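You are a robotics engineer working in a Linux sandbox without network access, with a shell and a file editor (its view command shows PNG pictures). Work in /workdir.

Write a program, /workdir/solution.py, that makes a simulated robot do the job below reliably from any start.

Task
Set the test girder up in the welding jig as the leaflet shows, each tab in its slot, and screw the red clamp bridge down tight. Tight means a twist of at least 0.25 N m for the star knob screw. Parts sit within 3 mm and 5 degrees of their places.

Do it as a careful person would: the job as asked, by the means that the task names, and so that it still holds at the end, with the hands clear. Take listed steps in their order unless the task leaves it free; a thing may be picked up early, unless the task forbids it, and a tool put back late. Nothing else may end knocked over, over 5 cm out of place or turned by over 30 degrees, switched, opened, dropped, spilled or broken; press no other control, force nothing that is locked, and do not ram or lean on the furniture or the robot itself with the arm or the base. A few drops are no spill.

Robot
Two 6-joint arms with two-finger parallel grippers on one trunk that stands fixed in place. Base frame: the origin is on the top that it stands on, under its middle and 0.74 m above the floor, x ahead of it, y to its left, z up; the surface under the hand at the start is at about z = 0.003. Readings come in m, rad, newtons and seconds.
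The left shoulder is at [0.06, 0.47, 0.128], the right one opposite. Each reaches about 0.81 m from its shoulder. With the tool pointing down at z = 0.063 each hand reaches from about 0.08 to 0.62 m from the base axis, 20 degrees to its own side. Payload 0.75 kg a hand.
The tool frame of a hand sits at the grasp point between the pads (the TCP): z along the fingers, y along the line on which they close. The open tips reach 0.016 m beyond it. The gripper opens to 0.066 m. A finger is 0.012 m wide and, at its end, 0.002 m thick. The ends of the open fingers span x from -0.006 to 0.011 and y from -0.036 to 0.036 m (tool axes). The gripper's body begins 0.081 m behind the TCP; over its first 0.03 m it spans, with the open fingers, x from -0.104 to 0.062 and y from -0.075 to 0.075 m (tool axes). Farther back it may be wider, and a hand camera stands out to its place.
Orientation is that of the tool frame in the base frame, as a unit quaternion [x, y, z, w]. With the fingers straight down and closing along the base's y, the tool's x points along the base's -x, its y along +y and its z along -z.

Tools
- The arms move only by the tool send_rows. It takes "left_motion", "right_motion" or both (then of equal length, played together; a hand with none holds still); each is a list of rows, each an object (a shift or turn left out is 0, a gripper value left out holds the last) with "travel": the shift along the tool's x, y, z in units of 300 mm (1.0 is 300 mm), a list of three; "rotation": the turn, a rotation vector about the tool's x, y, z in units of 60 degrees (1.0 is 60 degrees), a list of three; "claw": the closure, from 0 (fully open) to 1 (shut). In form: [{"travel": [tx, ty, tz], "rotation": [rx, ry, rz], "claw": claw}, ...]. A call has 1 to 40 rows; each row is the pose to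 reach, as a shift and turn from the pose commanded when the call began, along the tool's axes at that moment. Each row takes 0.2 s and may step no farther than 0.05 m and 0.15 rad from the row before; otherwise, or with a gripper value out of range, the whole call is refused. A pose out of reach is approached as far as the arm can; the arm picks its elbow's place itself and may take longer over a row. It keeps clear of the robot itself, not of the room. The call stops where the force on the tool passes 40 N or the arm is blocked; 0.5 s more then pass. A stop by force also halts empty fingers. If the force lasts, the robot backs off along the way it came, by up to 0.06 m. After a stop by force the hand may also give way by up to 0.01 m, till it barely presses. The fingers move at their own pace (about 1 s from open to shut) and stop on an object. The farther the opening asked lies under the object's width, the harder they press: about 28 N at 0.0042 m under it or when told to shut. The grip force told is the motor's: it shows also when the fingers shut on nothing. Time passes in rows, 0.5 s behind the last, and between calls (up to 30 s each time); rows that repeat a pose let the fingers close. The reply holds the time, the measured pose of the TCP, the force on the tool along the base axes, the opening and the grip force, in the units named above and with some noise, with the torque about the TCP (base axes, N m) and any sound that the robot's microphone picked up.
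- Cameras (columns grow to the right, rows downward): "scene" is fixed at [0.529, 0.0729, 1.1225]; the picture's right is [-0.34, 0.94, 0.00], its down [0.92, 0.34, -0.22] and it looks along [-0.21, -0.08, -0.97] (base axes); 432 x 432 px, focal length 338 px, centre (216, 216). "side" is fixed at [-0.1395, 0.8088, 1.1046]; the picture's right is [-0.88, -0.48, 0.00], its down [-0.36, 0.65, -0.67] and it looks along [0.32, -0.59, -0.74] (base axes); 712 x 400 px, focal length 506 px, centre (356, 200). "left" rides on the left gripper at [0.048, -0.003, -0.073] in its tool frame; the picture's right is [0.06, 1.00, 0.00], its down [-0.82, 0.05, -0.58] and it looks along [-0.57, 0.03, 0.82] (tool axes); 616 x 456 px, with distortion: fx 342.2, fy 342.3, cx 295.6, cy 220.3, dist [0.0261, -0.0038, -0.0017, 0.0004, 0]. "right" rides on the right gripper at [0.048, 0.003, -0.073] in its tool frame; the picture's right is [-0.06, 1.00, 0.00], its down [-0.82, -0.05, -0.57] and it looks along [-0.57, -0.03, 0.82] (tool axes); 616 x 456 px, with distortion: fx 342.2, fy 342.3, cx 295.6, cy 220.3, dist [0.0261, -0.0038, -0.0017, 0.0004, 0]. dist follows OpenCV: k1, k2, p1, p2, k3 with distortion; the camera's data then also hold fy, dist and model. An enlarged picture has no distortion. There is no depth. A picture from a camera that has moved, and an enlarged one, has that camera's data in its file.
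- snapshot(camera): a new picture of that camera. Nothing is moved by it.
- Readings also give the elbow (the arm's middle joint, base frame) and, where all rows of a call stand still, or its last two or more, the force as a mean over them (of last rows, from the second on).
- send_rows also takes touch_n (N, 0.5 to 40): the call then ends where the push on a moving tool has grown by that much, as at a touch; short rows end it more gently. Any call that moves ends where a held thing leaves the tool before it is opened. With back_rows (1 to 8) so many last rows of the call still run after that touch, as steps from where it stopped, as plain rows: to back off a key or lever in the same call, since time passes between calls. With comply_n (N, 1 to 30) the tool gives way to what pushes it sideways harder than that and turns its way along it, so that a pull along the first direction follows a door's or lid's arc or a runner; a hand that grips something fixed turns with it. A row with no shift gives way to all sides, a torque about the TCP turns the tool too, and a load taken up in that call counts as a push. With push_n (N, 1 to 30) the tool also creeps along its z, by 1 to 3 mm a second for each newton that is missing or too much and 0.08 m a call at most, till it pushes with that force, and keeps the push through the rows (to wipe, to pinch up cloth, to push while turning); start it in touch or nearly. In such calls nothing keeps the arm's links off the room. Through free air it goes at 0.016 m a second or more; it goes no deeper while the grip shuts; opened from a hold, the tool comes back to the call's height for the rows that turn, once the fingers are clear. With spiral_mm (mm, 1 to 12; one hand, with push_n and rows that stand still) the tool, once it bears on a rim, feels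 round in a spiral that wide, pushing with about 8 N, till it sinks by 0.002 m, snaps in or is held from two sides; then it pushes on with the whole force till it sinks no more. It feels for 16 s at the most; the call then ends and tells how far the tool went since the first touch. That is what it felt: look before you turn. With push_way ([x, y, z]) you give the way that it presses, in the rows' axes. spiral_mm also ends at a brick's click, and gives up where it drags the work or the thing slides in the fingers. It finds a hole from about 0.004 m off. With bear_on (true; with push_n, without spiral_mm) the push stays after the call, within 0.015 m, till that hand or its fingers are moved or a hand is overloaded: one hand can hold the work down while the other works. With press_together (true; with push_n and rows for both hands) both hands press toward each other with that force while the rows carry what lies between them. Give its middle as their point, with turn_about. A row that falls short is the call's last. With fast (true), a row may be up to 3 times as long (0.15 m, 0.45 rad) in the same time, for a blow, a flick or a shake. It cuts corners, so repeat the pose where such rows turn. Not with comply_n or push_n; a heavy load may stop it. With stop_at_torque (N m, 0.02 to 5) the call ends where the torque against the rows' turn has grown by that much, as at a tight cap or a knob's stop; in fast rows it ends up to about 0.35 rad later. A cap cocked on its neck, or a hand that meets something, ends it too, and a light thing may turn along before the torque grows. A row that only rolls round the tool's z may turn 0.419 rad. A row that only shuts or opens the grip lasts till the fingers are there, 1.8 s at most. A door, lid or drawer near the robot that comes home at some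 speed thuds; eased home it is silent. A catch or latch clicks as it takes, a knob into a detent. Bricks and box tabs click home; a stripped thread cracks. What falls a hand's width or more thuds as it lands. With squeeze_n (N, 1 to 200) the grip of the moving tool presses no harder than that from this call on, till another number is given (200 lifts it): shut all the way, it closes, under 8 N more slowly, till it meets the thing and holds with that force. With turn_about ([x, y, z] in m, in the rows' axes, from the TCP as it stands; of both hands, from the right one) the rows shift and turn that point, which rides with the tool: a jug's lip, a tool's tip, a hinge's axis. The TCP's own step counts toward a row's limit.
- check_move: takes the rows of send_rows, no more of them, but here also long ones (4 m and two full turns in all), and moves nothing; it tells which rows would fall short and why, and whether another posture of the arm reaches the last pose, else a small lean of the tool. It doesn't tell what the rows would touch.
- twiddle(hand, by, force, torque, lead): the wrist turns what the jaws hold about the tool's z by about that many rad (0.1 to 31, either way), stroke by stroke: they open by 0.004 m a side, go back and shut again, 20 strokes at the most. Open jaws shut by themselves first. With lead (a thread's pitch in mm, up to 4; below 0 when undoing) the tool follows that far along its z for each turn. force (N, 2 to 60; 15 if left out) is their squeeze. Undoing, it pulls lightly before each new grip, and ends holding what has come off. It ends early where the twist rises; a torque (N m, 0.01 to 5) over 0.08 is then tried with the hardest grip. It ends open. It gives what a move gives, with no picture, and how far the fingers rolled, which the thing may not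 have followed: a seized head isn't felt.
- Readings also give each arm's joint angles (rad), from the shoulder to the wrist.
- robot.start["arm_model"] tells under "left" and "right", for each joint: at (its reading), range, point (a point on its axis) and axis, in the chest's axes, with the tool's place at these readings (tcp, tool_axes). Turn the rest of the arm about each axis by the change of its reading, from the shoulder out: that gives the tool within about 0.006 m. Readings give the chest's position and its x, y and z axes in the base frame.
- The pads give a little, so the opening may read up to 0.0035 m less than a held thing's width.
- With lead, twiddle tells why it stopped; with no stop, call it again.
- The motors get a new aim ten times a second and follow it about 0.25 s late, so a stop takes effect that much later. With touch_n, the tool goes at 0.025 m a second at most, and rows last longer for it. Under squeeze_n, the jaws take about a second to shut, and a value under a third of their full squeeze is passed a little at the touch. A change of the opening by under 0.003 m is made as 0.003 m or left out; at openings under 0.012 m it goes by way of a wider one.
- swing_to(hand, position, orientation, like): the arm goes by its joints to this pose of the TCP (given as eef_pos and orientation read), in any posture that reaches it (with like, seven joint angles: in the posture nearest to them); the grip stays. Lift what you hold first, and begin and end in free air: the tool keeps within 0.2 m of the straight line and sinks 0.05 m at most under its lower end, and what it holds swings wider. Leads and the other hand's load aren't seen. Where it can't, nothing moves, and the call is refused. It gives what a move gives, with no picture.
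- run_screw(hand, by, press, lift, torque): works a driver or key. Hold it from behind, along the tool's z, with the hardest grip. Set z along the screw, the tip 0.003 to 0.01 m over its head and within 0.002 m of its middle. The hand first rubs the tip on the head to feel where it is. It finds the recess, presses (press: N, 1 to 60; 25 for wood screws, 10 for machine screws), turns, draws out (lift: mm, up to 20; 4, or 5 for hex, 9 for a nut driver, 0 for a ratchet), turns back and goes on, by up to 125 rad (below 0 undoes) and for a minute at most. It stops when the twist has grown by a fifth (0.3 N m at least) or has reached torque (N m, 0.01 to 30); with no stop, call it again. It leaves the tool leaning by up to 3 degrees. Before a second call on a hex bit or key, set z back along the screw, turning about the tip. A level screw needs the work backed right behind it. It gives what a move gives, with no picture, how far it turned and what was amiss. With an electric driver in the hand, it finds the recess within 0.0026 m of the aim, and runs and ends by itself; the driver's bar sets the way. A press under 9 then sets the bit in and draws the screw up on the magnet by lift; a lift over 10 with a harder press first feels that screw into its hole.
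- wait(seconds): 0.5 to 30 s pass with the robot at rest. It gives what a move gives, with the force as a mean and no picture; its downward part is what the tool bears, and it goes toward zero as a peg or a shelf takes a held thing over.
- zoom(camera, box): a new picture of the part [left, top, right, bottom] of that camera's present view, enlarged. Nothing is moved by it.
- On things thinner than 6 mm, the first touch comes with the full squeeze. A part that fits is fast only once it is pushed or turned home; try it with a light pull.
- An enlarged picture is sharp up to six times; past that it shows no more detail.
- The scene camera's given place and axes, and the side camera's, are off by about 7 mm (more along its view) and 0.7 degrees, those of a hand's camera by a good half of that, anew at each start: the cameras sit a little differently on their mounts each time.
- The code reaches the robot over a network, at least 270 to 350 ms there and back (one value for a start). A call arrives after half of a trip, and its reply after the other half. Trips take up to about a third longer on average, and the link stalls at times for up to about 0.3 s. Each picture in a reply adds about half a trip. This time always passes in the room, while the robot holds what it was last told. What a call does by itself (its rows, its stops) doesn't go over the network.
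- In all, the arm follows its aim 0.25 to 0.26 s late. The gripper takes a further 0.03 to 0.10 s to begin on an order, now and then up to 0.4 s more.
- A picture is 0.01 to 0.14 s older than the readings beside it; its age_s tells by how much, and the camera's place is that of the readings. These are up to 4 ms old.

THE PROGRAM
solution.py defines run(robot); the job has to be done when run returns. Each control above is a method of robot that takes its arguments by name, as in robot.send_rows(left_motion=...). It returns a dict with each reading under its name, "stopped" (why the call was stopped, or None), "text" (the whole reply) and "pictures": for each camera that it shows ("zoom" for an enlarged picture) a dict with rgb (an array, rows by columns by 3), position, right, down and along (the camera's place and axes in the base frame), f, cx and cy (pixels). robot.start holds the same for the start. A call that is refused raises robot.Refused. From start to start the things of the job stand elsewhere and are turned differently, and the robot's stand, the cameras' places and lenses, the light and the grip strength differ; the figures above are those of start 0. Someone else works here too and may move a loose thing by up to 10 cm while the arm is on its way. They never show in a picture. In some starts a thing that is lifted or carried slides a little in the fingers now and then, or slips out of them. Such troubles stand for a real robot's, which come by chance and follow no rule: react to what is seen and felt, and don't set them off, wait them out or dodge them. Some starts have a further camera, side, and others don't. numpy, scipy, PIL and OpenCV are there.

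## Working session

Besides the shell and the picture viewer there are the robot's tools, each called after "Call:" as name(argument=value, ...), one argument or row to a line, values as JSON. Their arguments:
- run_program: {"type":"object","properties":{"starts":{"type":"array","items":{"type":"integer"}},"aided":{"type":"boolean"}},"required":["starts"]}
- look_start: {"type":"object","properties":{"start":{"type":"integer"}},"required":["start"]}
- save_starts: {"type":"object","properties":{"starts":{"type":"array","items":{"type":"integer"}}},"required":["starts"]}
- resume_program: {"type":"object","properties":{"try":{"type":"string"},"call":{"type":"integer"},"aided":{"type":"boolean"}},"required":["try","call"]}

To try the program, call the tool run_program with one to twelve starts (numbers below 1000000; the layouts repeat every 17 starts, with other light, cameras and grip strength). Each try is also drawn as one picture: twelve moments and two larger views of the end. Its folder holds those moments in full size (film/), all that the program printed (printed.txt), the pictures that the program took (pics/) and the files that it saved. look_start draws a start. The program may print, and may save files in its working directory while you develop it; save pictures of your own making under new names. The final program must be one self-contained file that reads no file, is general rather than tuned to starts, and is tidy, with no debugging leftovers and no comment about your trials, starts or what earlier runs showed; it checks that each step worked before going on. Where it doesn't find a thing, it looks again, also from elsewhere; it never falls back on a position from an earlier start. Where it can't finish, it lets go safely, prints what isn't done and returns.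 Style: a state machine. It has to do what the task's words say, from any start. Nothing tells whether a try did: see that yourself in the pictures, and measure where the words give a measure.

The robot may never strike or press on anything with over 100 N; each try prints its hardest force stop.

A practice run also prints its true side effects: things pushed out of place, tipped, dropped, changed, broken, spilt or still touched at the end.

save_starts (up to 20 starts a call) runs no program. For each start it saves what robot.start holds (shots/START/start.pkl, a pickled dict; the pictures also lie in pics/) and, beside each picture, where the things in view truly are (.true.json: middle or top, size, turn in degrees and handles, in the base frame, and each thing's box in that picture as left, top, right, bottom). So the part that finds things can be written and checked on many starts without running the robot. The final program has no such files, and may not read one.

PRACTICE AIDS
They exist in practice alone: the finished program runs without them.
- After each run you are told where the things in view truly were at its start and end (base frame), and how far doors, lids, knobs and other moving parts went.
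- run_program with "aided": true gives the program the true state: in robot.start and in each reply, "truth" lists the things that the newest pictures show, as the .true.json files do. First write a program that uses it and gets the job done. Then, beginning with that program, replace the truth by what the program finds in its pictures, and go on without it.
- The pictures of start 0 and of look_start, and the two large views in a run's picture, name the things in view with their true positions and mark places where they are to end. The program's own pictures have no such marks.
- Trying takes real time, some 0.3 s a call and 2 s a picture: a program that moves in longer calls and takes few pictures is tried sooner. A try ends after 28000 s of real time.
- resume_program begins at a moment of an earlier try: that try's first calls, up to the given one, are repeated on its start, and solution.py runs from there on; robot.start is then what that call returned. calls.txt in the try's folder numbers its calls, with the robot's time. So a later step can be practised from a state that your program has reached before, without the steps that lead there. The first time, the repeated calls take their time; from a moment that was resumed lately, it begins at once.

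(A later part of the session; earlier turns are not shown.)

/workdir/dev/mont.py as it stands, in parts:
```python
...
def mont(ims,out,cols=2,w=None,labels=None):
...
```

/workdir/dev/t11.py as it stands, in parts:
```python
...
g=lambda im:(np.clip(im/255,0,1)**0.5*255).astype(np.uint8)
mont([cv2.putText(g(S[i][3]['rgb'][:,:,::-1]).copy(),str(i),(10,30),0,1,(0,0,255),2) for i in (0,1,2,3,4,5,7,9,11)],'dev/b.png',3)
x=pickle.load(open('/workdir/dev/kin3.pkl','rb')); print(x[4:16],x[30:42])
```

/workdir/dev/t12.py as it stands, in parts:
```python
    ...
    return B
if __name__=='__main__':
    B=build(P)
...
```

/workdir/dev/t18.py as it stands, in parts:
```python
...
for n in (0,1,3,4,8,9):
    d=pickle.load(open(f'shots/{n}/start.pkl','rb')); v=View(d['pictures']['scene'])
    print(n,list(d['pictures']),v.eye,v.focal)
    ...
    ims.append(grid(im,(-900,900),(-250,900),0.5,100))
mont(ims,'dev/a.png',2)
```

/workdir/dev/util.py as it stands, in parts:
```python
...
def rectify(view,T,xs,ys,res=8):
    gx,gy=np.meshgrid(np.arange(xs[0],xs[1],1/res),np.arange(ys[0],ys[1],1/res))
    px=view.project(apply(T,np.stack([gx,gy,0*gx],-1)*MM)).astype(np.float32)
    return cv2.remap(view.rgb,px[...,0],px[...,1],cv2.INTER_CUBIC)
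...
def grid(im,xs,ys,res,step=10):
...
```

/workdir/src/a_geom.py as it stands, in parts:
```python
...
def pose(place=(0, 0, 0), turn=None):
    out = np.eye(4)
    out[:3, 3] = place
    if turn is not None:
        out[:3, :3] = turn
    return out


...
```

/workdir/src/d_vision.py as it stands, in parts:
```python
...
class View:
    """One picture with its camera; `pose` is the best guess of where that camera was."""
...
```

Call:
run_program(
  starts=[21,22,23,24,25,26,27,28,29,30,31,32],
)

```text
start 21: the program ran to its end; ended at 19 s after 23 calls; force stops 0; side effects: none; picture: runs/010_start21/film.png
truly, at the start (base frame, m): dark bottom flange middle [0.176, 0.185, 0.023], turned -90.0 degrees; bright top flange middle [0.266, 0.185, 0.023], turned -90.0 degrees; long web plate middle [0.335, 0.185, 0.04], turned -90.0 degrees; narrow stiffener middle [0.402, 0.297, 0.037], turned -90.0 degrees; narrow stiffener middle [0.402, 0.252, 0.037], turned -90.0 degrees; narrow stiffener middle [0.402, 0.207, 0.037], turned -90.0 degrees; narrow stiffener middle [0.402, 0.162, 0.037], turned -90.0 degrees; girder end plate middle [0.402, 0.117, 0.037], turned -90.0 degrees; girder end plate middle [0.402, 0.072, 0.037], turned -90.0 degrees; yellow stop disc middle [0.357, -0.074, 0.017], turned -39.0 degrees; yellow stop disc middle [0.5, -0.501, 0.017], turned 94.0 degrees; yellow stop disc middle [0.375, -0.333, 0.017], turned -15.0 degrees; yellow stop disc middle [0.276, -0.328, 0.021], turned 1.0 degrees; yellow stop disc middle [0.576, -0.476, 0.017], turned 173.0 degrees; yellow stop disc middle [0.277, -0.678, 0.017], turned 4.0 degrees; brass earth stud middle [0.402, -0.399, 0.058], turned -90.0 degrees
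truly, at the end (base frame, m): dark bottom flange middle [0.176, 0.185, 0.023], turned -90.0 degrees; bright top flange middle [0.266, 0.185, 0.023], turned -90.0 degrees; long web plate middle [0.335, 0.185, 0.04], turned -90.0 degrees; narrow stiffener middle [0.402, 0.297, 0.037], turned -90.0 degrees; narrow stiffener middle [0.402, 0.252, 0.037], turned -90.0 degrees; narrow stiffener middle [0.402, 0.207, 0.037], turned -90.0 degrees; narrow stiffener middle [0.402, 0.162, 0.037], turned -90.0 degrees; girder end plate middle [0.402, 0.117, 0.037], turned -90.0 degrees; girder end plate middle [0.402, 0.072, 0.037], turned -90.0 degrees; yellow stop disc middle [0.357, -0.074, 0.017], turned -39.0 degrees; yellow stop disc middle [0.5, -0.501, 0.017], turned 94.0 degrees; yellow stop disc middle [0.375, -0.333, 0.017], turned -15.0 degrees; yellow stop disc middle [0.276, -0.328, 0.021], turned 1.0 degrees; yellow stop disc middle [0.576, -0.476, 0.017], turned 173.0 degrees; yellow stop disc middle [0.277, -0.678, 0.017], turned 4.0 degrees; brass earth stud middle [0.402, -0.399, 0.058], turned -90.0 degrees
11:15:51 18 True

start 22: the program ran to its end; ended at 14 s after 23 calls; force stops 0; side effects: none; picture: runs/010_start22/film.png
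truly, at the start (base frame, m): dark bottom flange middle [0.226, 0.385, 0.023], turned -90.0 degrees; bright top flange middle [0.32, 0.385, 0.023], turned -90.0 degrees; long web plate middle [0.385, 0.385, 0.04], turned -90.0 degrees; narrow stiffener middle [0.452, 0.497, 0.037], turned -90.0 degrees; narrow stiffener middle [0.452, 0.452, 0.037], turned -90.0 degrees; narrow stiffener middle [0.452, 0.407, 0.037], turned -90.0 degrees; narrow stiffener middle [0.452, 0.362, 0.037], turned -90.0 degrees; girder end plate middle [0.452, 0.317, 0.037], turned -90.0 degrees; girder end plate middle [0.452, 0.272, 0.037], turned -90.0 degrees; yellow stop disc middle [0.641, -0.192, 0.017], turned 68.0 degrees; yellow stop disc middle [0.471, 0.069, 0.017], turned 2.0 degrees; yellow stop disc middle [0.464, -0.097, 0.017], turned 97.0 degrees; yellow stop disc middle [0.34, -0.465, 0.017], turned -14.0 degrees; yellow stop disc middle [0.113, -0.267, 0.017], turned -76.0 degrees; yellow stop disc middle [0.234, -0.342, 0.017], turned -66.0 degrees; brass earth stud middle [0.452, -0.199, 0.058], turned -90.0 degrees
truly, at the end (base frame, m): dark bottom flange middle [0.226, 0.385, 0.023], turned -90.0 degrees; bright top flange middle [0.32, 0.385, 0.023], turned -90.0 degrees; long web plate middle [0.385, 0.385, 0.04], turned -90.0 degrees; narrow stiffener middle [0.452, 0.497, 0.037], turned -90.0 degrees; narrow stiffener middle [0.452, 0.452, 0.037], turned -90.0 degrees; narrow stiffener middle [0.452, 0.407, 0.037], turned -90.0 degrees; narrow stiffener middle [0.452, 0.362, 0.037], turned -90.0 degrees; girder end plate middle [0.452, 0.317, 0.037], turned -90.0 degrees; girder end plate middle [0.452, 0.272, 0.037], turned -90.0 degrees; yellow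 stop disc middle [0.641, -0.192, 0.017], turned 68.0 degrees; yellow stop disc middle [0.471, 0.069, 0.017], turned 2.0 degrees; yellow stop disc middle [0.464, -0.097, 0.017], turned 97.0 degrees; yellow stop disc middle [0.34, -0.465, 0.017], turned -14.0 degrees; yellow stop disc middle [0.113, -0.267, 0.017], turned -76.0 degrees; yellow stop disc middle [0.234, -0.342, 0.017], turned -66.0 degrees; brass earth stud middle [0.452, -0.199, 0.058], turned -90.0 degrees
11:14:59 15 True

start 23: the program ran to its end; ended at 19 s after 23 calls; force stops 0; side effects: none; picture: runs/010_start23/film.png
truly, at the start (base frame, m): dark bottom flange middle [0.226, 0.385, 0.023], turned -90.0 degrees; bright top flange middle [0.319, 0.385, 0.023], turned -91.0 degrees; long web plate middle [0.385, 0.385, 0.04], turned -90.0 degrees; narrow stiffener middle [0.452, 0.497, 0.037], turned -90.0 degrees; narrow stiffener middle [0.452, 0.452, 0.037], turned -90.0 degrees; narrow stiffener middle [0.452, 0.407, 0.037], turned -90.0 degrees; narrow stiffener middle [0.452, 0.362, 0.037], turned -90.0 degrees; girder end plate middle [0.452, 0.317, 0.037], turned -90.0 degrees; girder end plate middle [0.452, 0.272, 0.037], turned -90.0 degrees; yellow stop disc middle [0.363, -0.457, 0.017], turned -158.0 degrees; yellow stop disc middle [0.42, 0.005, 0.017], turned 1.0 degrees; yellow stop disc middle [0.083, -0.088, 0.017], turned 37.0 degrees; yellow stop disc middle [0.398, 0.17, 0.017], turned 80.0 degrees; yellow stop disc middle [0.555, -0.218, 0.017], turned -143.0 degrees; yellow stop disc middle [0.473, -0.444, 0.017], turned 130.0 degrees; brass earth stud middle [0.452, -0.199, 0.058], turned -90.0 degrees
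truly, at the end (base frame, m): dark bottom flange middle [0.226, 0.385, 0.023], turned -90.0 degrees; bright top flange middle [0.319, 0.385, 0.023], turned -91.0 degrees; long web plate middle [0.385, 0.385, 0.04], turned -90.0 degrees; narrow stiffener middle [0.452, 0.497, 0.037], turned -90.0 degrees; narrow stiffener middle [0.452, 0.452, 0.037], turned -90.0 degrees; narrow stiffener middle [0.452, 0.407, 0.037], turned -90.0 degrees; narrow stiffener middle [0.452, 0.362, 0.037], turned -90.0 degrees; girder end plate middle [0.452, 0.317, 0.037], turned -90.0 degrees; girder end plate middle [0.452, 0.272, 0.037], turned -90.0 degrees; yellow stop disc middle [0.363, -0.457, 0.017], turned -158.0 degrees; yellow stop disc middle [0.42, 0.005, 0.017], turned 1.0 degrees; yellow stop disc middle [0.083, -0.088, 0.017], turned 37.0 degrees; yellow stop disc middle [0.398, 0.17, 0.017], turned 80.0 degrees; yellow stop disc middle [0.555, -0.218, 0.017], turned -143.0 degrees; yellow stop disc middle [0.473, -0.444, 0.017], turned 130.0 degrees; brass earth stud middle [0.452, -0.199, 0.058], turned -90.0 degrees
11:15:49 17 True

start 24: the program ran to its end; ended at 17 s after 23 calls; force stops 0; side effects: none; picture: runs/010_start24/film.png
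truly, at the start (base frame, m): dark bottom flange middle [0.226, 0.385, 0.023], turned -90.0 degrees; bright top flange middle [0.316, 0.385, 0.023], turned -90.0 degrees; long web plate middle [0.385, 0.385, 0.04], turned -90.0 degrees; narrow stiffener middle [0.452, 0.497, 0.037], turned -90.0 degrees; narrow stiffener middle [0.452, 0.407, 0.037], turned -90.0 degrees; narrow stiffener middle [0.452, 0.362, 0.037], turned -90.0 degrees; girder end plate middle [0.452, 0.317, 0.037], turned -90.0 degrees; girder end plate middle [0.452, 0.272, 0.037], turned -90.0 degrees; yellow stop disc middle [0.092, -0.21, 0.017], turned 105.0 degrees; yellow stop disc middle [0.628, -0.272, 0.017], turned 99.0 degrees; yellow stop disc middle [0.39, -0.083, 0.017], turned -135.0 degrees; yellow stop disc middle [0.558, -0.293, 0.017], turned 29.0 degrees; yellow stop disc middle [0.419, -0.007, 0.017], turned 177.0 degrees; yellow stop disc middle [0.224, -0.467, 0.017], turned -23.0 degrees; brass earth stud middle [0.452, -0.199, 0.058], turned -90.0 degrees; red clamp bridge middle [0.116, -0.328, 0.043], turned -106.0 degrees
truly, at the end (base frame, m): dark bottom flange middle [0.226, 0.385, 0.023], turned -90.0 degrees; bright top flange middle [0.316, 0.385, 0.023], turned -90.0 degrees; long web plate middle [0.385, 0.385, 0.04], turned -90.0 degrees; narrow stiffener middle [0.452, 0.497, 0.037], turned -90.0 degrees; narrow stiffener middle [0.452, 0.452, 0.037], turned -90.0 degrees; narrow stiffener middle [0.452, 0.407, 0.037], turned -90.0 degrees; narrow stiffener middle [0.452, 0.362, 0.037], turned -90.0 degrees; girder end plate middle [0.452, 0.317, 0.037], turned -90.0 degrees; girder end plate middle [0.452, 0.272, 0.037], turned -90.0 degrees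; yellow stop disc middle [0.092, -0.21, 0.017], turned 105.0 degrees; yellow stop disc middle [0.628, -0.272, 0.017], turned 99.0 degrees; yellow stop disc middle [0.39, -0.083, 0.017], turned -135.0 degrees; yellow stop disc middle [0.558, -0.293, 0.017], turned 29.0 degrees; yellow stop disc middle [0.419, -0.007, 0.017], turned 177.0 degrees; yellow stop disc middle [0.224, -0.467, 0.017], turned -23.0 degrees; brass earth stud middle [0.452, -0.199, 0.058], turned -90.0 degrees
11:14:57 19 True

start 25: the program ran to its end; ended at 14 s after 23 calls; force stops 0; side effects: none; picture: runs/010_start25/film.png
truly, at the start (base frame, m): dark bottom flange middle [0.226, 0.485, 0.023], turned -90.0 degrees; bright top flange middle [0.316, 0.485, 0.023], turned -90.0 degrees; long web plate middle [0.385, 0.485, 0.04], turned -90.0 degrees; narrow stiffener middle [0.452, 0.597, 0.037], turned -90.0 degrees; narrow stiffener middle [0.452, 0.552, 0.037], turned -90.0 degrees; narrow stiffener middle [0.452, 0.507, 0.037], turned -90.0 degrees; narrow stiffener middle [0.452, 0.462, 0.037], turned -90.0 degrees; girder end plate middle [0.452, 0.417, 0.037], turned -90.0 degrees; girder end plate middle [0.452, 0.372, 0.037], turned -90.0 degrees; yellow stop disc middle [0.386, 0.184, 0.017], turned -9.0 degrees; yellow stop disc middle [0.3, -0.175, 0.023], turned -90.0 degrees; yellow stop disc middle [0.086, -0.047, 0.017], turned -140.0 degrees; yellow stop disc middle [0.231, -0.03, 0.015], turned 4.0 degrees; yellow stop disc middle [0.478, 0.012, 0.017], turned 98.0 degrees; yellow stop disc middle [0.154, -0.147, 0.017], turned -2.0 degrees; brass earth stud middle [0.452, -0.099, 0.058], turned -90.0 degrees
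truly, at the end (base frame, m): dark bottom flange middle [0.226, 0.485, 0.023], turned -90.0 degrees; bright top flange middle [0.316, 0.485, 0.023], turned -90.0 degrees; long web plate middle [0.385, 0.485, 0.04], turned -90.0 degrees; narrow stiffener middle [0.452, 0.597, 0.037], turned -90.0 degrees; narrow stiffener middle [0.452, 0.552, 0.037], turned -90.0 degrees; narrow stiffener middle [0.452, 0.507, 0.037], turned -90.0 degrees; narrow stiffener middle [0.452, 0.462, 0.037], turned -90.0 degrees; girder end plate middle [0.452, 0.417, 0.037], turned -90.0 degrees; girder end plate middle [0.452, 0.372, 0.037], turned -90.0 degrees; yellow stop disc middle [0.386, 0.184, 0.017], turned -9.0 degrees; yellow stop disc middle [0.3, -0.175, 0.023], turned -90.0 degrees; yellow stop disc middle [0.086, -0.047, 0.017], turned -140.0 degrees; yellow stop disc middle [0.231, -0.03, 0.015], turned 4.0 degrees; yellow stop disc middle [0.478, 0.012, 0.017], turned 98.0 degrees; yellow stop disc middle [0.154, -0.147, 0.017], turned -2.0 degrees; brass earth stud middle [0.452, -0.099, 0.058], turned -90.0 degrees
11:14:57 15 True

start 26: the program ran to its end; ended at 19 s after 23 calls; force stops 0; side effects: none; picture: runs/010_start26/film.png
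truly, at the start (base frame, m): dark bottom flange middle [0.226, 0.335, 0.023], turned -90.0 degrees; bright top flange middle [0.316, 0.335, 0.023], turned -90.0 degrees; long web plate middle [0.385, 0.335, 0.04], turned -90.0 degrees; narrow stiffener middle [0.452, 0.447, 0.037], turned -90.0 degrees; narrow stiffener middle [0.452, 0.402, 0.037], turned -90.0 degrees; narrow stiffener middle [0.452, 0.357, 0.037], turned -90.0 degrees; narrow stiffener middle [0.452, 0.312, 0.037], turned -90.0 degrees; girder end plate middle [0.452, 0.267, 0.037], turned -90.0 degrees; girder end plate middle [0.452, 0.222, 0.037], turned -90.0 degrees; yellow stop disc middle [0.239, -0.499, 0.017], turned -103.0 degrees; yellow stop disc middle [0.161, -0.301, 0.017], turned 85.0 degrees; yellow stop disc middle [0.171, -0.137, 0.017], turned -76.0 degrees; yellow stop disc middle [0.167, -0.215, 0.017], turned -107.0 degrees; yellow stop disc middle [0.136, -0.021, 0.017], turned -1.0 degrees; yellow stop disc middle [0.463, -0.494, 0.017], turned 31.0 degrees; brass earth stud middle [0.452, -0.249, 0.058], turned -90.0 degrees
truly, at the end (base frame, m): dark bottom flange middle [0.226, 0.335, 0.023], turned -90.0 degrees; bright top flange middle [0.316, 0.335, 0.023], turned -90.0 degrees; long web plate middle [0.385, 0.335, 0.04], turned -90.0 degrees; narrow stiffener middle [0.452, 0.447, 0.037], turned -90.0 degrees; narrow stiffener middle [0.452, 0.402, 0.037], turned -90.0 degrees; narrow stiffener middle [0.452, 0.357, 0.037], turned -90.0 degrees; narrow stiffener middle [0.452, 0.312, 0.037], turned -90.0 degrees; girder end plate middle [0.452, 0.267, 0.037], turned -90.0 degrees; girder end plate middle [0.452, 0.222, 0.037], turned -90.0 degrees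; yellow stop disc middle [0.239, -0.499, 0.017], turned -103.0 degrees; yellow stop disc middle [0.161, -0.301, 0.017], turned 85.0 degrees; yellow stop disc middle [0.171, -0.137, 0.017], turned -76.0 degrees; yellow stop disc middle [0.167, -0.215, 0.017], turned -107.0 degrees; yellow stop disc middle [0.136, -0.021, 0.017], turned -1.0 degrees; yellow stop disc middle [0.463, -0.494, 0.017], turned 31.0 degrees; brass earth stud middle [0.452, -0.249, 0.058], turned -90.0 degrees
11:15:52 19 True

start 27: the program ran to its end; ended at 15 s after 23 calls; force stops 0; side effects: none; picture: runs/010_start27/film.png
truly, at the start (base frame, m): dark bottom flange middle [0.226, 0.485, 0.023], turned -90.0 degrees; bright top flange middle [0.316, 0.485, 0.023], turned -90.0 degrees; long web plate middle [0.385, 0.485, 0.04], turned -90.0 degrees; narrow stiffener middle [0.452, 0.597, 0.037], turned -90.0 degrees; narrow stiffener middle [0.452, 0.552, 0.037], turned -90.0 degrees; narrow stiffener middle [0.452, 0.507, 0.037], turned -90.0 degrees; narrow stiffener middle [0.452, 0.462, 0.037], turned -90.0 degrees; girder end plate middle [0.452, 0.417, 0.037], turned -90.0 degrees; girder end plate middle [0.452, 0.372, 0.037], turned -90.0 degrees; yellow stop disc middle [0.132, -0.052, 0.017], turned 75.0 degrees; yellow stop disc middle [0.382, -0.031, 0.017], turned -168.0 degrees; yellow stop disc middle [0.249, -0.182, 0.015], turned 17.0 degrees; yellow stop disc middle [0.669, -0.153, 0.017], turned 94.0 degrees; yellow stop disc middle [0.273, -0.038, 0.017], turned 161.0 degrees; yellow stop disc middle [0.165, -0.264, 0.017], turned -86.0 degrees; brass earth stud middle [0.452, -0.099, 0.058], turned -90.0 degrees
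truly, at the end (base frame, m): dark bottom flange middle [0.226, 0.485, 0.023], turned -90.0 degrees; bright top flange middle [0.316, 0.485, 0.023], turned -90.0 degrees; long web plate middle [0.385, 0.485, 0.04], turned -90.0 degrees; narrow stiffener middle [0.452, 0.597, 0.037], turned -90.0 degrees; narrow stiffener middle [0.452, 0.552, 0.037], turned -90.0 degrees; narrow stiffener middle [0.452, 0.507, 0.037], turned -90.0 degrees; narrow stiffener middle [0.452, 0.462, 0.037], turned -90.0 degrees; girder end plate middle [0.452, 0.417, 0.037], turned -90.0 degrees; girder end plate middle [0.452, 0.372, 0.037], turned -90.0 degrees; yellow stop disc middle [0.132, -0.052, 0.017], turned 75.0 degrees; yellow stop disc middle [0.382, -0.031, 0.017], turned -168.0 degrees; yellow stop disc middle [0.249, -0.182, 0.015], turned 17.0 degrees; yellow stop disc middle [0.669, -0.153, 0.017], turned 94.0 degrees; yellow stop disc middle [0.273, -0.038, 0.017], turned 161.0 degrees; yellow stop disc middle [0.165, -0.264, 0.017], turned -86.0 degrees; brass earth stud middle [0.452, -0.099, 0.058], turned -90.0 degrees
11:15:22 17 True

start 28: the program ran to its end; ended at 18 s after 23 calls; force stops 0; side effects: none; picture: runs/010_start28/film.png
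truly, at the start (base frame, m): dark bottom flange middle [0.227, 0.385, 0.023], turned -90.0 degrees; bright top flange middle [0.316, 0.385, 0.023], turned -90.0 degrees; long web plate middle [0.385, 0.385, 0.04], turned -90.0 degrees; narrow stiffener middle [0.452, 0.497, 0.037], turned -90.0 degrees; narrow stiffener middle [0.452, 0.452, 0.037], turned -90.0 degrees; narrow stiffener middle [0.452, 0.407, 0.037], turned -90.0 degrees; narrow stiffener middle [0.452, 0.362, 0.037], turned -90.0 degrees; girder end plate middle [0.452, 0.317, 0.037], turned -90.0 degrees; girder end plate middle [0.452, 0.272, 0.037], turned -90.0 degrees; yellow stop disc middle [0.131, -0.329, 0.017], turned -97.0 degrees; yellow stop disc middle [0.207, -0.312, 0.017], turned -158.0 degrees; yellow stop disc middle [0.531, -0.261, 0.017], turned 172.0 degrees; yellow stop disc middle [0.53, -0.401, 0.017], turned -75.0 degrees; yellow stop disc middle [0.369, -0.127, 0.021], turned 4.0 degrees; yellow stop disc middle [0.423, -0.437, 0.017], turned -117.0 degrees; brass earth stud middle [0.452, -0.199, 0.058], turned -90.0 degrees
truly, at the end (base frame, m): dark bottom flange middle [0.227, 0.385, 0.023], turned -90.0 degrees; bright top flange middle [0.316, 0.385, 0.023], turned -90.0 degrees; long web plate middle [0.385, 0.385, 0.04], turned -90.0 degrees; narrow stiffener middle [0.452, 0.497, 0.037], turned -90.0 degrees; narrow stiffener middle [0.452, 0.452, 0.037], turned -90.0 degrees; narrow stiffener middle [0.452, 0.407, 0.037], turned -90.0 degrees; narrow stiffener middle [0.452, 0.362, 0.037], turned -90.0 degrees; girder end plate middle [0.452, 0.317, 0.037], turned -90.0 degrees; girder end plate middle [0.452, 0.272, 0.037], turned -90.0 degrees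; yellow stop disc middle [0.131, -0.329, 0.017], turned -97.0 degrees; yellow stop disc middle [0.207, -0.312, 0.017], turned -158.0 degrees; yellow stop disc middle [0.531, -0.261, 0.017], turned 172.0 degrees; yellow stop disc middle [0.53, -0.401, 0.017], turned -75.0 degrees; yellow stop disc middle [0.369, -0.127, 0.021], turned 4.0 degrees; yellow stop disc middle [0.423, -0.437, 0.017], turned -117.0 degrees; brass earth stud middle [0.452, -0.199, 0.058], turned -90.0 degrees
11:15:23 19 True

start 29: the program ran to its end; ended at 16 s after 23 calls; force stops 0; side effects: none; picture: runs/010_start29/film.png
truly, at the start (base frame, m): dark bottom flange middle [0.226, 0.385, 0.023], turned -90.0 degrees; bright top flange middle [0.316, 0.385, 0.023], turned -90.0 degrees; long web plate middle [0.385, 0.385, 0.04], turned -90.0 degrees; narrow stiffener middle [0.452, 0.497, 0.037], turned -90.0 degrees; narrow stiffener middle [0.452, 0.452, 0.037], turned -90.0 degrees; narrow stiffener middle [0.452, 0.407, 0.037], turned -90.0 degrees; narrow stiffener middle [0.452, 0.362, 0.037], turned -90.0 degrees; girder end plate middle [0.452, 0.317, 0.037], turned -90.0 degrees; girder end plate middle [0.452, 0.272, 0.037], turned -90.0 degrees; yellow stop disc middle [0.457, 0.055, 0.017], turned 71.0 degrees; yellow stop disc middle [0.635, -0.358, 0.017], turned 126.0 degrees; yellow stop disc middle [0.161, -0.07, 0.017], turned 31.0 degrees; yellow stop disc middle [0.533, -0.249, 0.017], turned 167.0 degrees; yellow stop disc middle [0.145, -0.184, 0.017], turned 119.0 degrees; yellow stop disc middle [0.255, -0.411, 0.017], turned 23.0 degrees; brass earth stud middle [0.452, -0.199, 0.058], turned -90.0 degrees
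truly, at the end (base frame, m): dark bottom flange middle [0.226, 0.385, 0.023], turned -90.0 degrees; bright top flange middle [0.316, 0.385, 0.023], turned -90.0 degrees; long web plate middle [0.385, 0.385, 0.04], turned -90.0 degrees; narrow stiffener middle [0.452, 0.497, 0.037], turned -90.0 degrees; narrow stiffener middle [0.452, 0.452, 0.037], turned -90.0 degrees; narrow stiffener middle [0.452, 0.407, 0.037], turned -90.0 degrees; narrow stiffener middle [0.452, 0.362, 0.037], turned -90.0 degrees; girder end plate middle [0.452, 0.317, 0.037], turned -90.0 degrees; girder end plate middle [0.452, 0.272, 0.037], turned -90.0 degrees; yellow stop disc middle [0.457, 0.055, 0.017], turned 71.0 degrees; yellow stop disc middle [0.635, -0.358, 0.017], turned 126.0 degrees; yellow stop disc middle [0.161, -0.07, 0.017], turned 31.0 degrees; yellow stop disc middle [0.533, -0.249, 0.017], turned 167.0 degrees; yellow stop disc middle [0.145, -0.184, 0.017], turned 119.0 degrees; yellow stop disc middle [0.255, -0.411, 0.017], turned 23.0 degrees; brass earth stud middle [0.452, -0.199, 0.058], turned -90.0 degrees
11:15:25 18 True

start 30: the program ran to its end; ended at 19 s after 23 calls; force stops 0; side effects: none; picture: runs/010_start30/film.png
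truly, at the start (base frame, m): dark bottom flange middle [0.225, 0.384, 0.023], turned -87.0 degrees; bright top flange middle [0.316, 0.385, 0.023], turned -90.0 degrees; long web plate middle [0.385, 0.385, 0.04], turned -90.0 degrees; narrow stiffener middle [0.452, 0.497, 0.037], turned -90.0 degrees; narrow stiffener middle [0.452, 0.452, 0.037], turned -90.0 degrees; narrow stiffener middle [0.452, 0.407, 0.037], turned -90.0 degrees; narrow stiffener middle [0.452, 0.362, 0.037], turned -90.0 degrees; girder end plate middle [0.452, 0.317, 0.037], turned -90.0 degrees; girder end plate middle [0.452, 0.272, 0.037], turned -90.0 degrees; yellow stop disc middle [0.405, 0.076, 0.017], turned -131.0 degrees; yellow stop disc middle [0.589, -0.281, 0.017], turned -79.0 degrees; yellow stop disc middle [0.427, -0.13, 0.017], turned -58.0 degrees; yellow stop disc middle [0.124, -0.133, 0.017], turned -158.0 degrees; yellow stop disc middle [0.135, -0.242, 0.017], turned -160.0 degrees; yellow stop disc middle [0.263, -0.48, 0.017], turned -151.0 degrees; brass earth stud middle [0.452, -0.199, 0.058], turned -90.0 degrees
truly, at the end (base frame, m): dark bottom flange middle [0.225, 0.384, 0.023], turned -87.0 degrees; bright top flange middle [0.316, 0.385, 0.023], turned -90.0 degrees; long web plate middle [0.385, 0.385, 0.04], turned -90.0 degrees; narrow stiffener middle [0.452, 0.497, 0.037], turned -90.0 degrees; narrow stiffener middle [0.452, 0.452, 0.037], turned -90.0 degrees; narrow stiffener middle [0.452, 0.407, 0.037], turned -90.0 degrees; narrow stiffener middle [0.452, 0.362, 0.037], turned -90.0 degrees; girder end plate middle [0.452, 0.317, 0.037], turned -90.0 degrees; girder end plate middle [0.452, 0.272, 0.037], turned -90.0 degrees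; yellow stop disc middle [0.405, 0.076, 0.017], turned -131.0 degrees; yellow stop disc middle [0.589, -0.281, 0.017], turned -79.0 degrees; yellow stop disc middle [0.427, -0.13, 0.017], turned -58.0 degrees; yellow stop disc middle [0.124, -0.133, 0.017], turned -158.0 degrees; yellow stop disc middle [0.135, -0.242, 0.017], turned -160.0 degrees; yellow stop disc middle [0.263, -0.48, 0.017], turned -151.0 degrees; brass earth stud middle [0.452, -0.199, 0.058], turned -90.0 degrees
11:14:57 19 True

start 31: the program ran to its end; ended at 19 s after 23 calls; force stops 0; side effects: none; picture: runs/010_start31/film.png
truly, at the start (base frame, m): dark bottom flange middle [0.226, 0.385, 0.023], turned -90.0 degrees; bright top flange middle [0.316, 0.385, 0.023], turned -90.0 degrees; long web plate middle [0.385, 0.385, 0.04], turned -90.0 degrees; narrow stiffener middle [0.452, 0.497, 0.037], turned -90.0 degrees; narrow stiffener middle [0.452, 0.452, 0.037], turned -90.0 degrees; narrow stiffener middle [0.452, 0.407, 0.037], turned -90.0 degrees; narrow stiffener middle [0.452, 0.362, 0.037], turned -90.0 degrees; girder end plate middle [0.452, 0.317, 0.037], turned -90.0 degrees; girder end plate middle [0.452, 0.272, 0.037], turned -90.0 degrees; yellow stop disc middle [0.212, -0.439, 0.017], turned 121.0 degrees; yellow stop disc middle [0.414, 0.123, 0.017], turned -4.0 degrees; yellow stop disc middle [0.511, -0.261, 0.017], turned -15.0 degrees; yellow stop disc middle [0.508, -0.432, 0.017], turned -86.0 degrees; yellow stop disc middle [0.389, -0.036, 0.017], turned -91.0 degrees; yellow stop disc middle [0.643, -0.239, 0.017], turned 167.0 degrees; brass earth stud middle [0.452, -0.199, 0.058], turned -90.0 degrees
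truly, at the end (base frame, m): dark bottom flange middle [0.226, 0.385, 0.023], turned -90.0 degrees; bright top flange middle [0.316, 0.385, 0.023], turned -90.0 degrees; long web plate middle [0.385, 0.385, 0.04], turned -90.0 degrees; narrow stiffener middle [0.452, 0.497, 0.037], turned -90.0 degrees; narrow stiffener middle [0.452, 0.452, 0.037], turned -90.0 degrees; narrow stiffener middle [0.452, 0.407, 0.037], turned -90.0 degrees; narrow stiffener middle [0.452, 0.362, 0.037], turned -90.0 degrees; girder end plate middle [0.452, 0.317, 0.037], turned -90.0 degrees; girder end plate middle [0.452, 0.272, 0.037], turned -90.0 degrees; yellow stop disc middle [0.212, -0.439, 0.017], turned 121.0 degrees; yellow stop disc middle [0.414, 0.123, 0.017], turned -4.0 degrees; yellow stop disc middle [0.511, -0.261, 0.017], turned -15.0 degrees; yellow stop disc middle [0.508, -0.432, 0.017], turned -86.0 degrees; yellow stop disc middle [0.389, -0.036, 0.017], turned -91.0 degrees; yellow stop disc middle [0.643, -0.239, 0.017], turned 167.0 degrees; brass earth stud middle [0.452, -0.199, 0.058], turned -90.0 degrees
11:15:21 22 True

start 32: the program ran to its end; ended at 17 s after 23 calls; force stops 0; side effects: none; picture: runs/010_start32/film.png
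truly, at the start (base frame, m): dark bottom flange middle [0.226, 0.485, 0.023], turned -90.0 degrees; bright top flange middle [0.316, 0.485, 0.023], turned -90.0 degrees; long web plate middle [0.385, 0.485, 0.04], turned -90.0 degrees; narrow stiffener middle [0.452, 0.597, 0.037], turned -90.0 degrees; narrow stiffener middle [0.452, 0.552, 0.037], turned -90.0 degrees; narrow stiffener middle [0.452, 0.507, 0.037], turned -90.0 degrees; narrow stiffener middle [0.452, 0.462, 0.037], turned -90.0 degrees; girder end plate middle [0.452, 0.417, 0.037], turned -90.0 degrees; girder end plate middle [0.452, 0.372, 0.037], turned -90.0 degrees; yellow stop disc middle [0.089, 0.04, 0.017], turned -105.0 degrees; yellow stop disc middle [0.454, 0.049, 0.017], turned 17.0 degrees; yellow stop disc middle [0.115, -0.08, 0.017], turned 27.0 degrees; yellow stop disc middle [0.369, -0.31, 0.017], turned 26.0 degrees; yellow stop disc middle [0.422, 0.225, 0.017], turned 154.0 degrees; yellow stop disc middle [0.591, -0.156, 0.017], turned -1.0 degrees; brass earth stud middle [0.452, -0.099, 0.058], turned -90.0 degrees
truly, at the end (base frame, m): dark bottom flange middle [0.226, 0.485, 0.023], turned -90.0 degrees; bright top flange middle [0.316, 0.485, 0.023], turned -90.0 degrees; long web plate middle [0.385, 0.485, 0.04], turned -90.0 degrees; narrow stiffener middle [0.452, 0.597, 0.037], turned -90.0 degrees; narrow stiffener middle [0.452, 0.552, 0.037], turned -90.0 degrees; narrow stiffener middle [0.452, 0.507, 0.037], turned -90.0 degrees; narrow stiffener middle [0.452, 0.462, 0.037], turned -90.0 degrees; girder end plate middle [0.452, 0.417, 0.037], turned -90.0 degrees; girder end plate middle [0.452, 0.372, 0.037], turned -90.0 degrees; yellow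 stop disc middle [0.089, 0.04, 0.017], turned -105.0 degrees; yellow stop disc middle [0.454, 0.049, 0.017], turned 17.0 degrees; yellow stop disc middle [0.115, -0.08, 0.017], turned 27.0 degrees; yellow stop disc middle [0.369, -0.31, 0.017], turned 26.0 degrees; yellow stop disc middle [0.422, 0.225, 0.017], turned 154.0 degrees; yellow stop disc middle [0.591, -0.156, 0.017], turned -1.0 degrees; brass earth stud middle [0.452, -0.099, 0.058], turned -90.0 degrees
11:15:50 18 True
```

```bash
cd /workdir; cut -c1-420 runs/010_start26/out.txt
```

```text
76 every row is in reach
77 every row is in reach
78 right hand would fall short: row 1 (row 1: the arm would meet the robot's body; short by 0.015 m and 0.07 rad; no clear posture reaches the last pose from here; it does with the tool turned by [-0.14, 0.227, 0.0] rad about the base axes)
80 right hand would fall short: row 1 (row 1: the arm would meet the robot's body; short by 0.046 m and 0.192 rad; no clear posture reaches the last pose from here; it does with the tool turned by [-0.157, 0.209, 0.0] rad about the base axes)
85 right hand would fall short: row 1 (row 1: the arm would meet the robot's body; short by 0.106 m and 0.471 rad; no clear posture reaches the last pose from here; it does with the tool turned by [0.017, 0.262, 0.0] rad about the base axes)
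90 right hand would fall short: row 1 (row 1: the arm would meet the robot's body; short by 0.154 m and 0.716 rad; no clear posture reaches the last pose from here; it does with the tool turned by [0.0, 0.524, 0.017] rad about the base axes)
95 right hand would fall short: row 1 (row 1: the arm would meet the robot's body; short by 0.194 m and 0.908 rad; no clear posture reaches the last pose from here; it does with the tool turned by [-0.052, 0.524, 0.017] rad about the base axes)
100 right hand would fall short: row 1 (row 1: the arm would meet the robot's body; short by 0.227 m and 1.082 rad; no clear posture reaches the last pose from here)
110 right hand would fall short: row 1 (row 1: the arm can't take that pose from this posture; short by 0.297 m and 1.484 rad; no clear posture reaches the last pose from here)
130 right hand would fall short: row 1 (row 1: the arm would meet the robot's body; short by 0.515 m and 2.531 rad; no clear posture reaches the last pose from here)
160 right hand would fall short: row 1 (row 1: the arm would meet the robot's body; short by 0.528 m and 2.269 rad; no clear posture reaches the last pose from here)
refused it found no way there; nothing moved
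```

```bash
cd /workdir; cat > dev/t19.py <<'E'
from pm import *
def tiles(n):
    L=pickle.load(open(glob.glob(f'/workdir/runs/0[01][08]_start{n}/log.pkl')[0],'rb'))
    return [e[3]['pictures']['scene' if e[0]=='snap' else 'zoom'] for e in L if e[0] in('snap','zoom')],L
if __name__=='__main__':
  ims=[]
  for n in range(17,33):
    T,_=tiles(n); out=None; R=((-760,330),(-80,720)); res=0.85
    for p in T:
        v=View(p); F=pose([0,0,0.02],np.column_stack([Y,X,-Z])); im=rectify(v,F,*R,res); v.rgb=np.ones_like(v.rgb); m=rectify(v,F,*R,res)>0.999
        out=im if out is None else np.where(m,im,out)
    ims.append(cv2.putText(grid(out,*R,res,100),str(n-17),(30,50),0,1,(0,255,0),2))
  mont(ims[:6],'dev/a.png',2); mont(ims[6:12],'dev/b.png',2); mont(ims[12:],'dev/c.png',2)
E
python3 dev/t19.py
```

```text
(no output)
```

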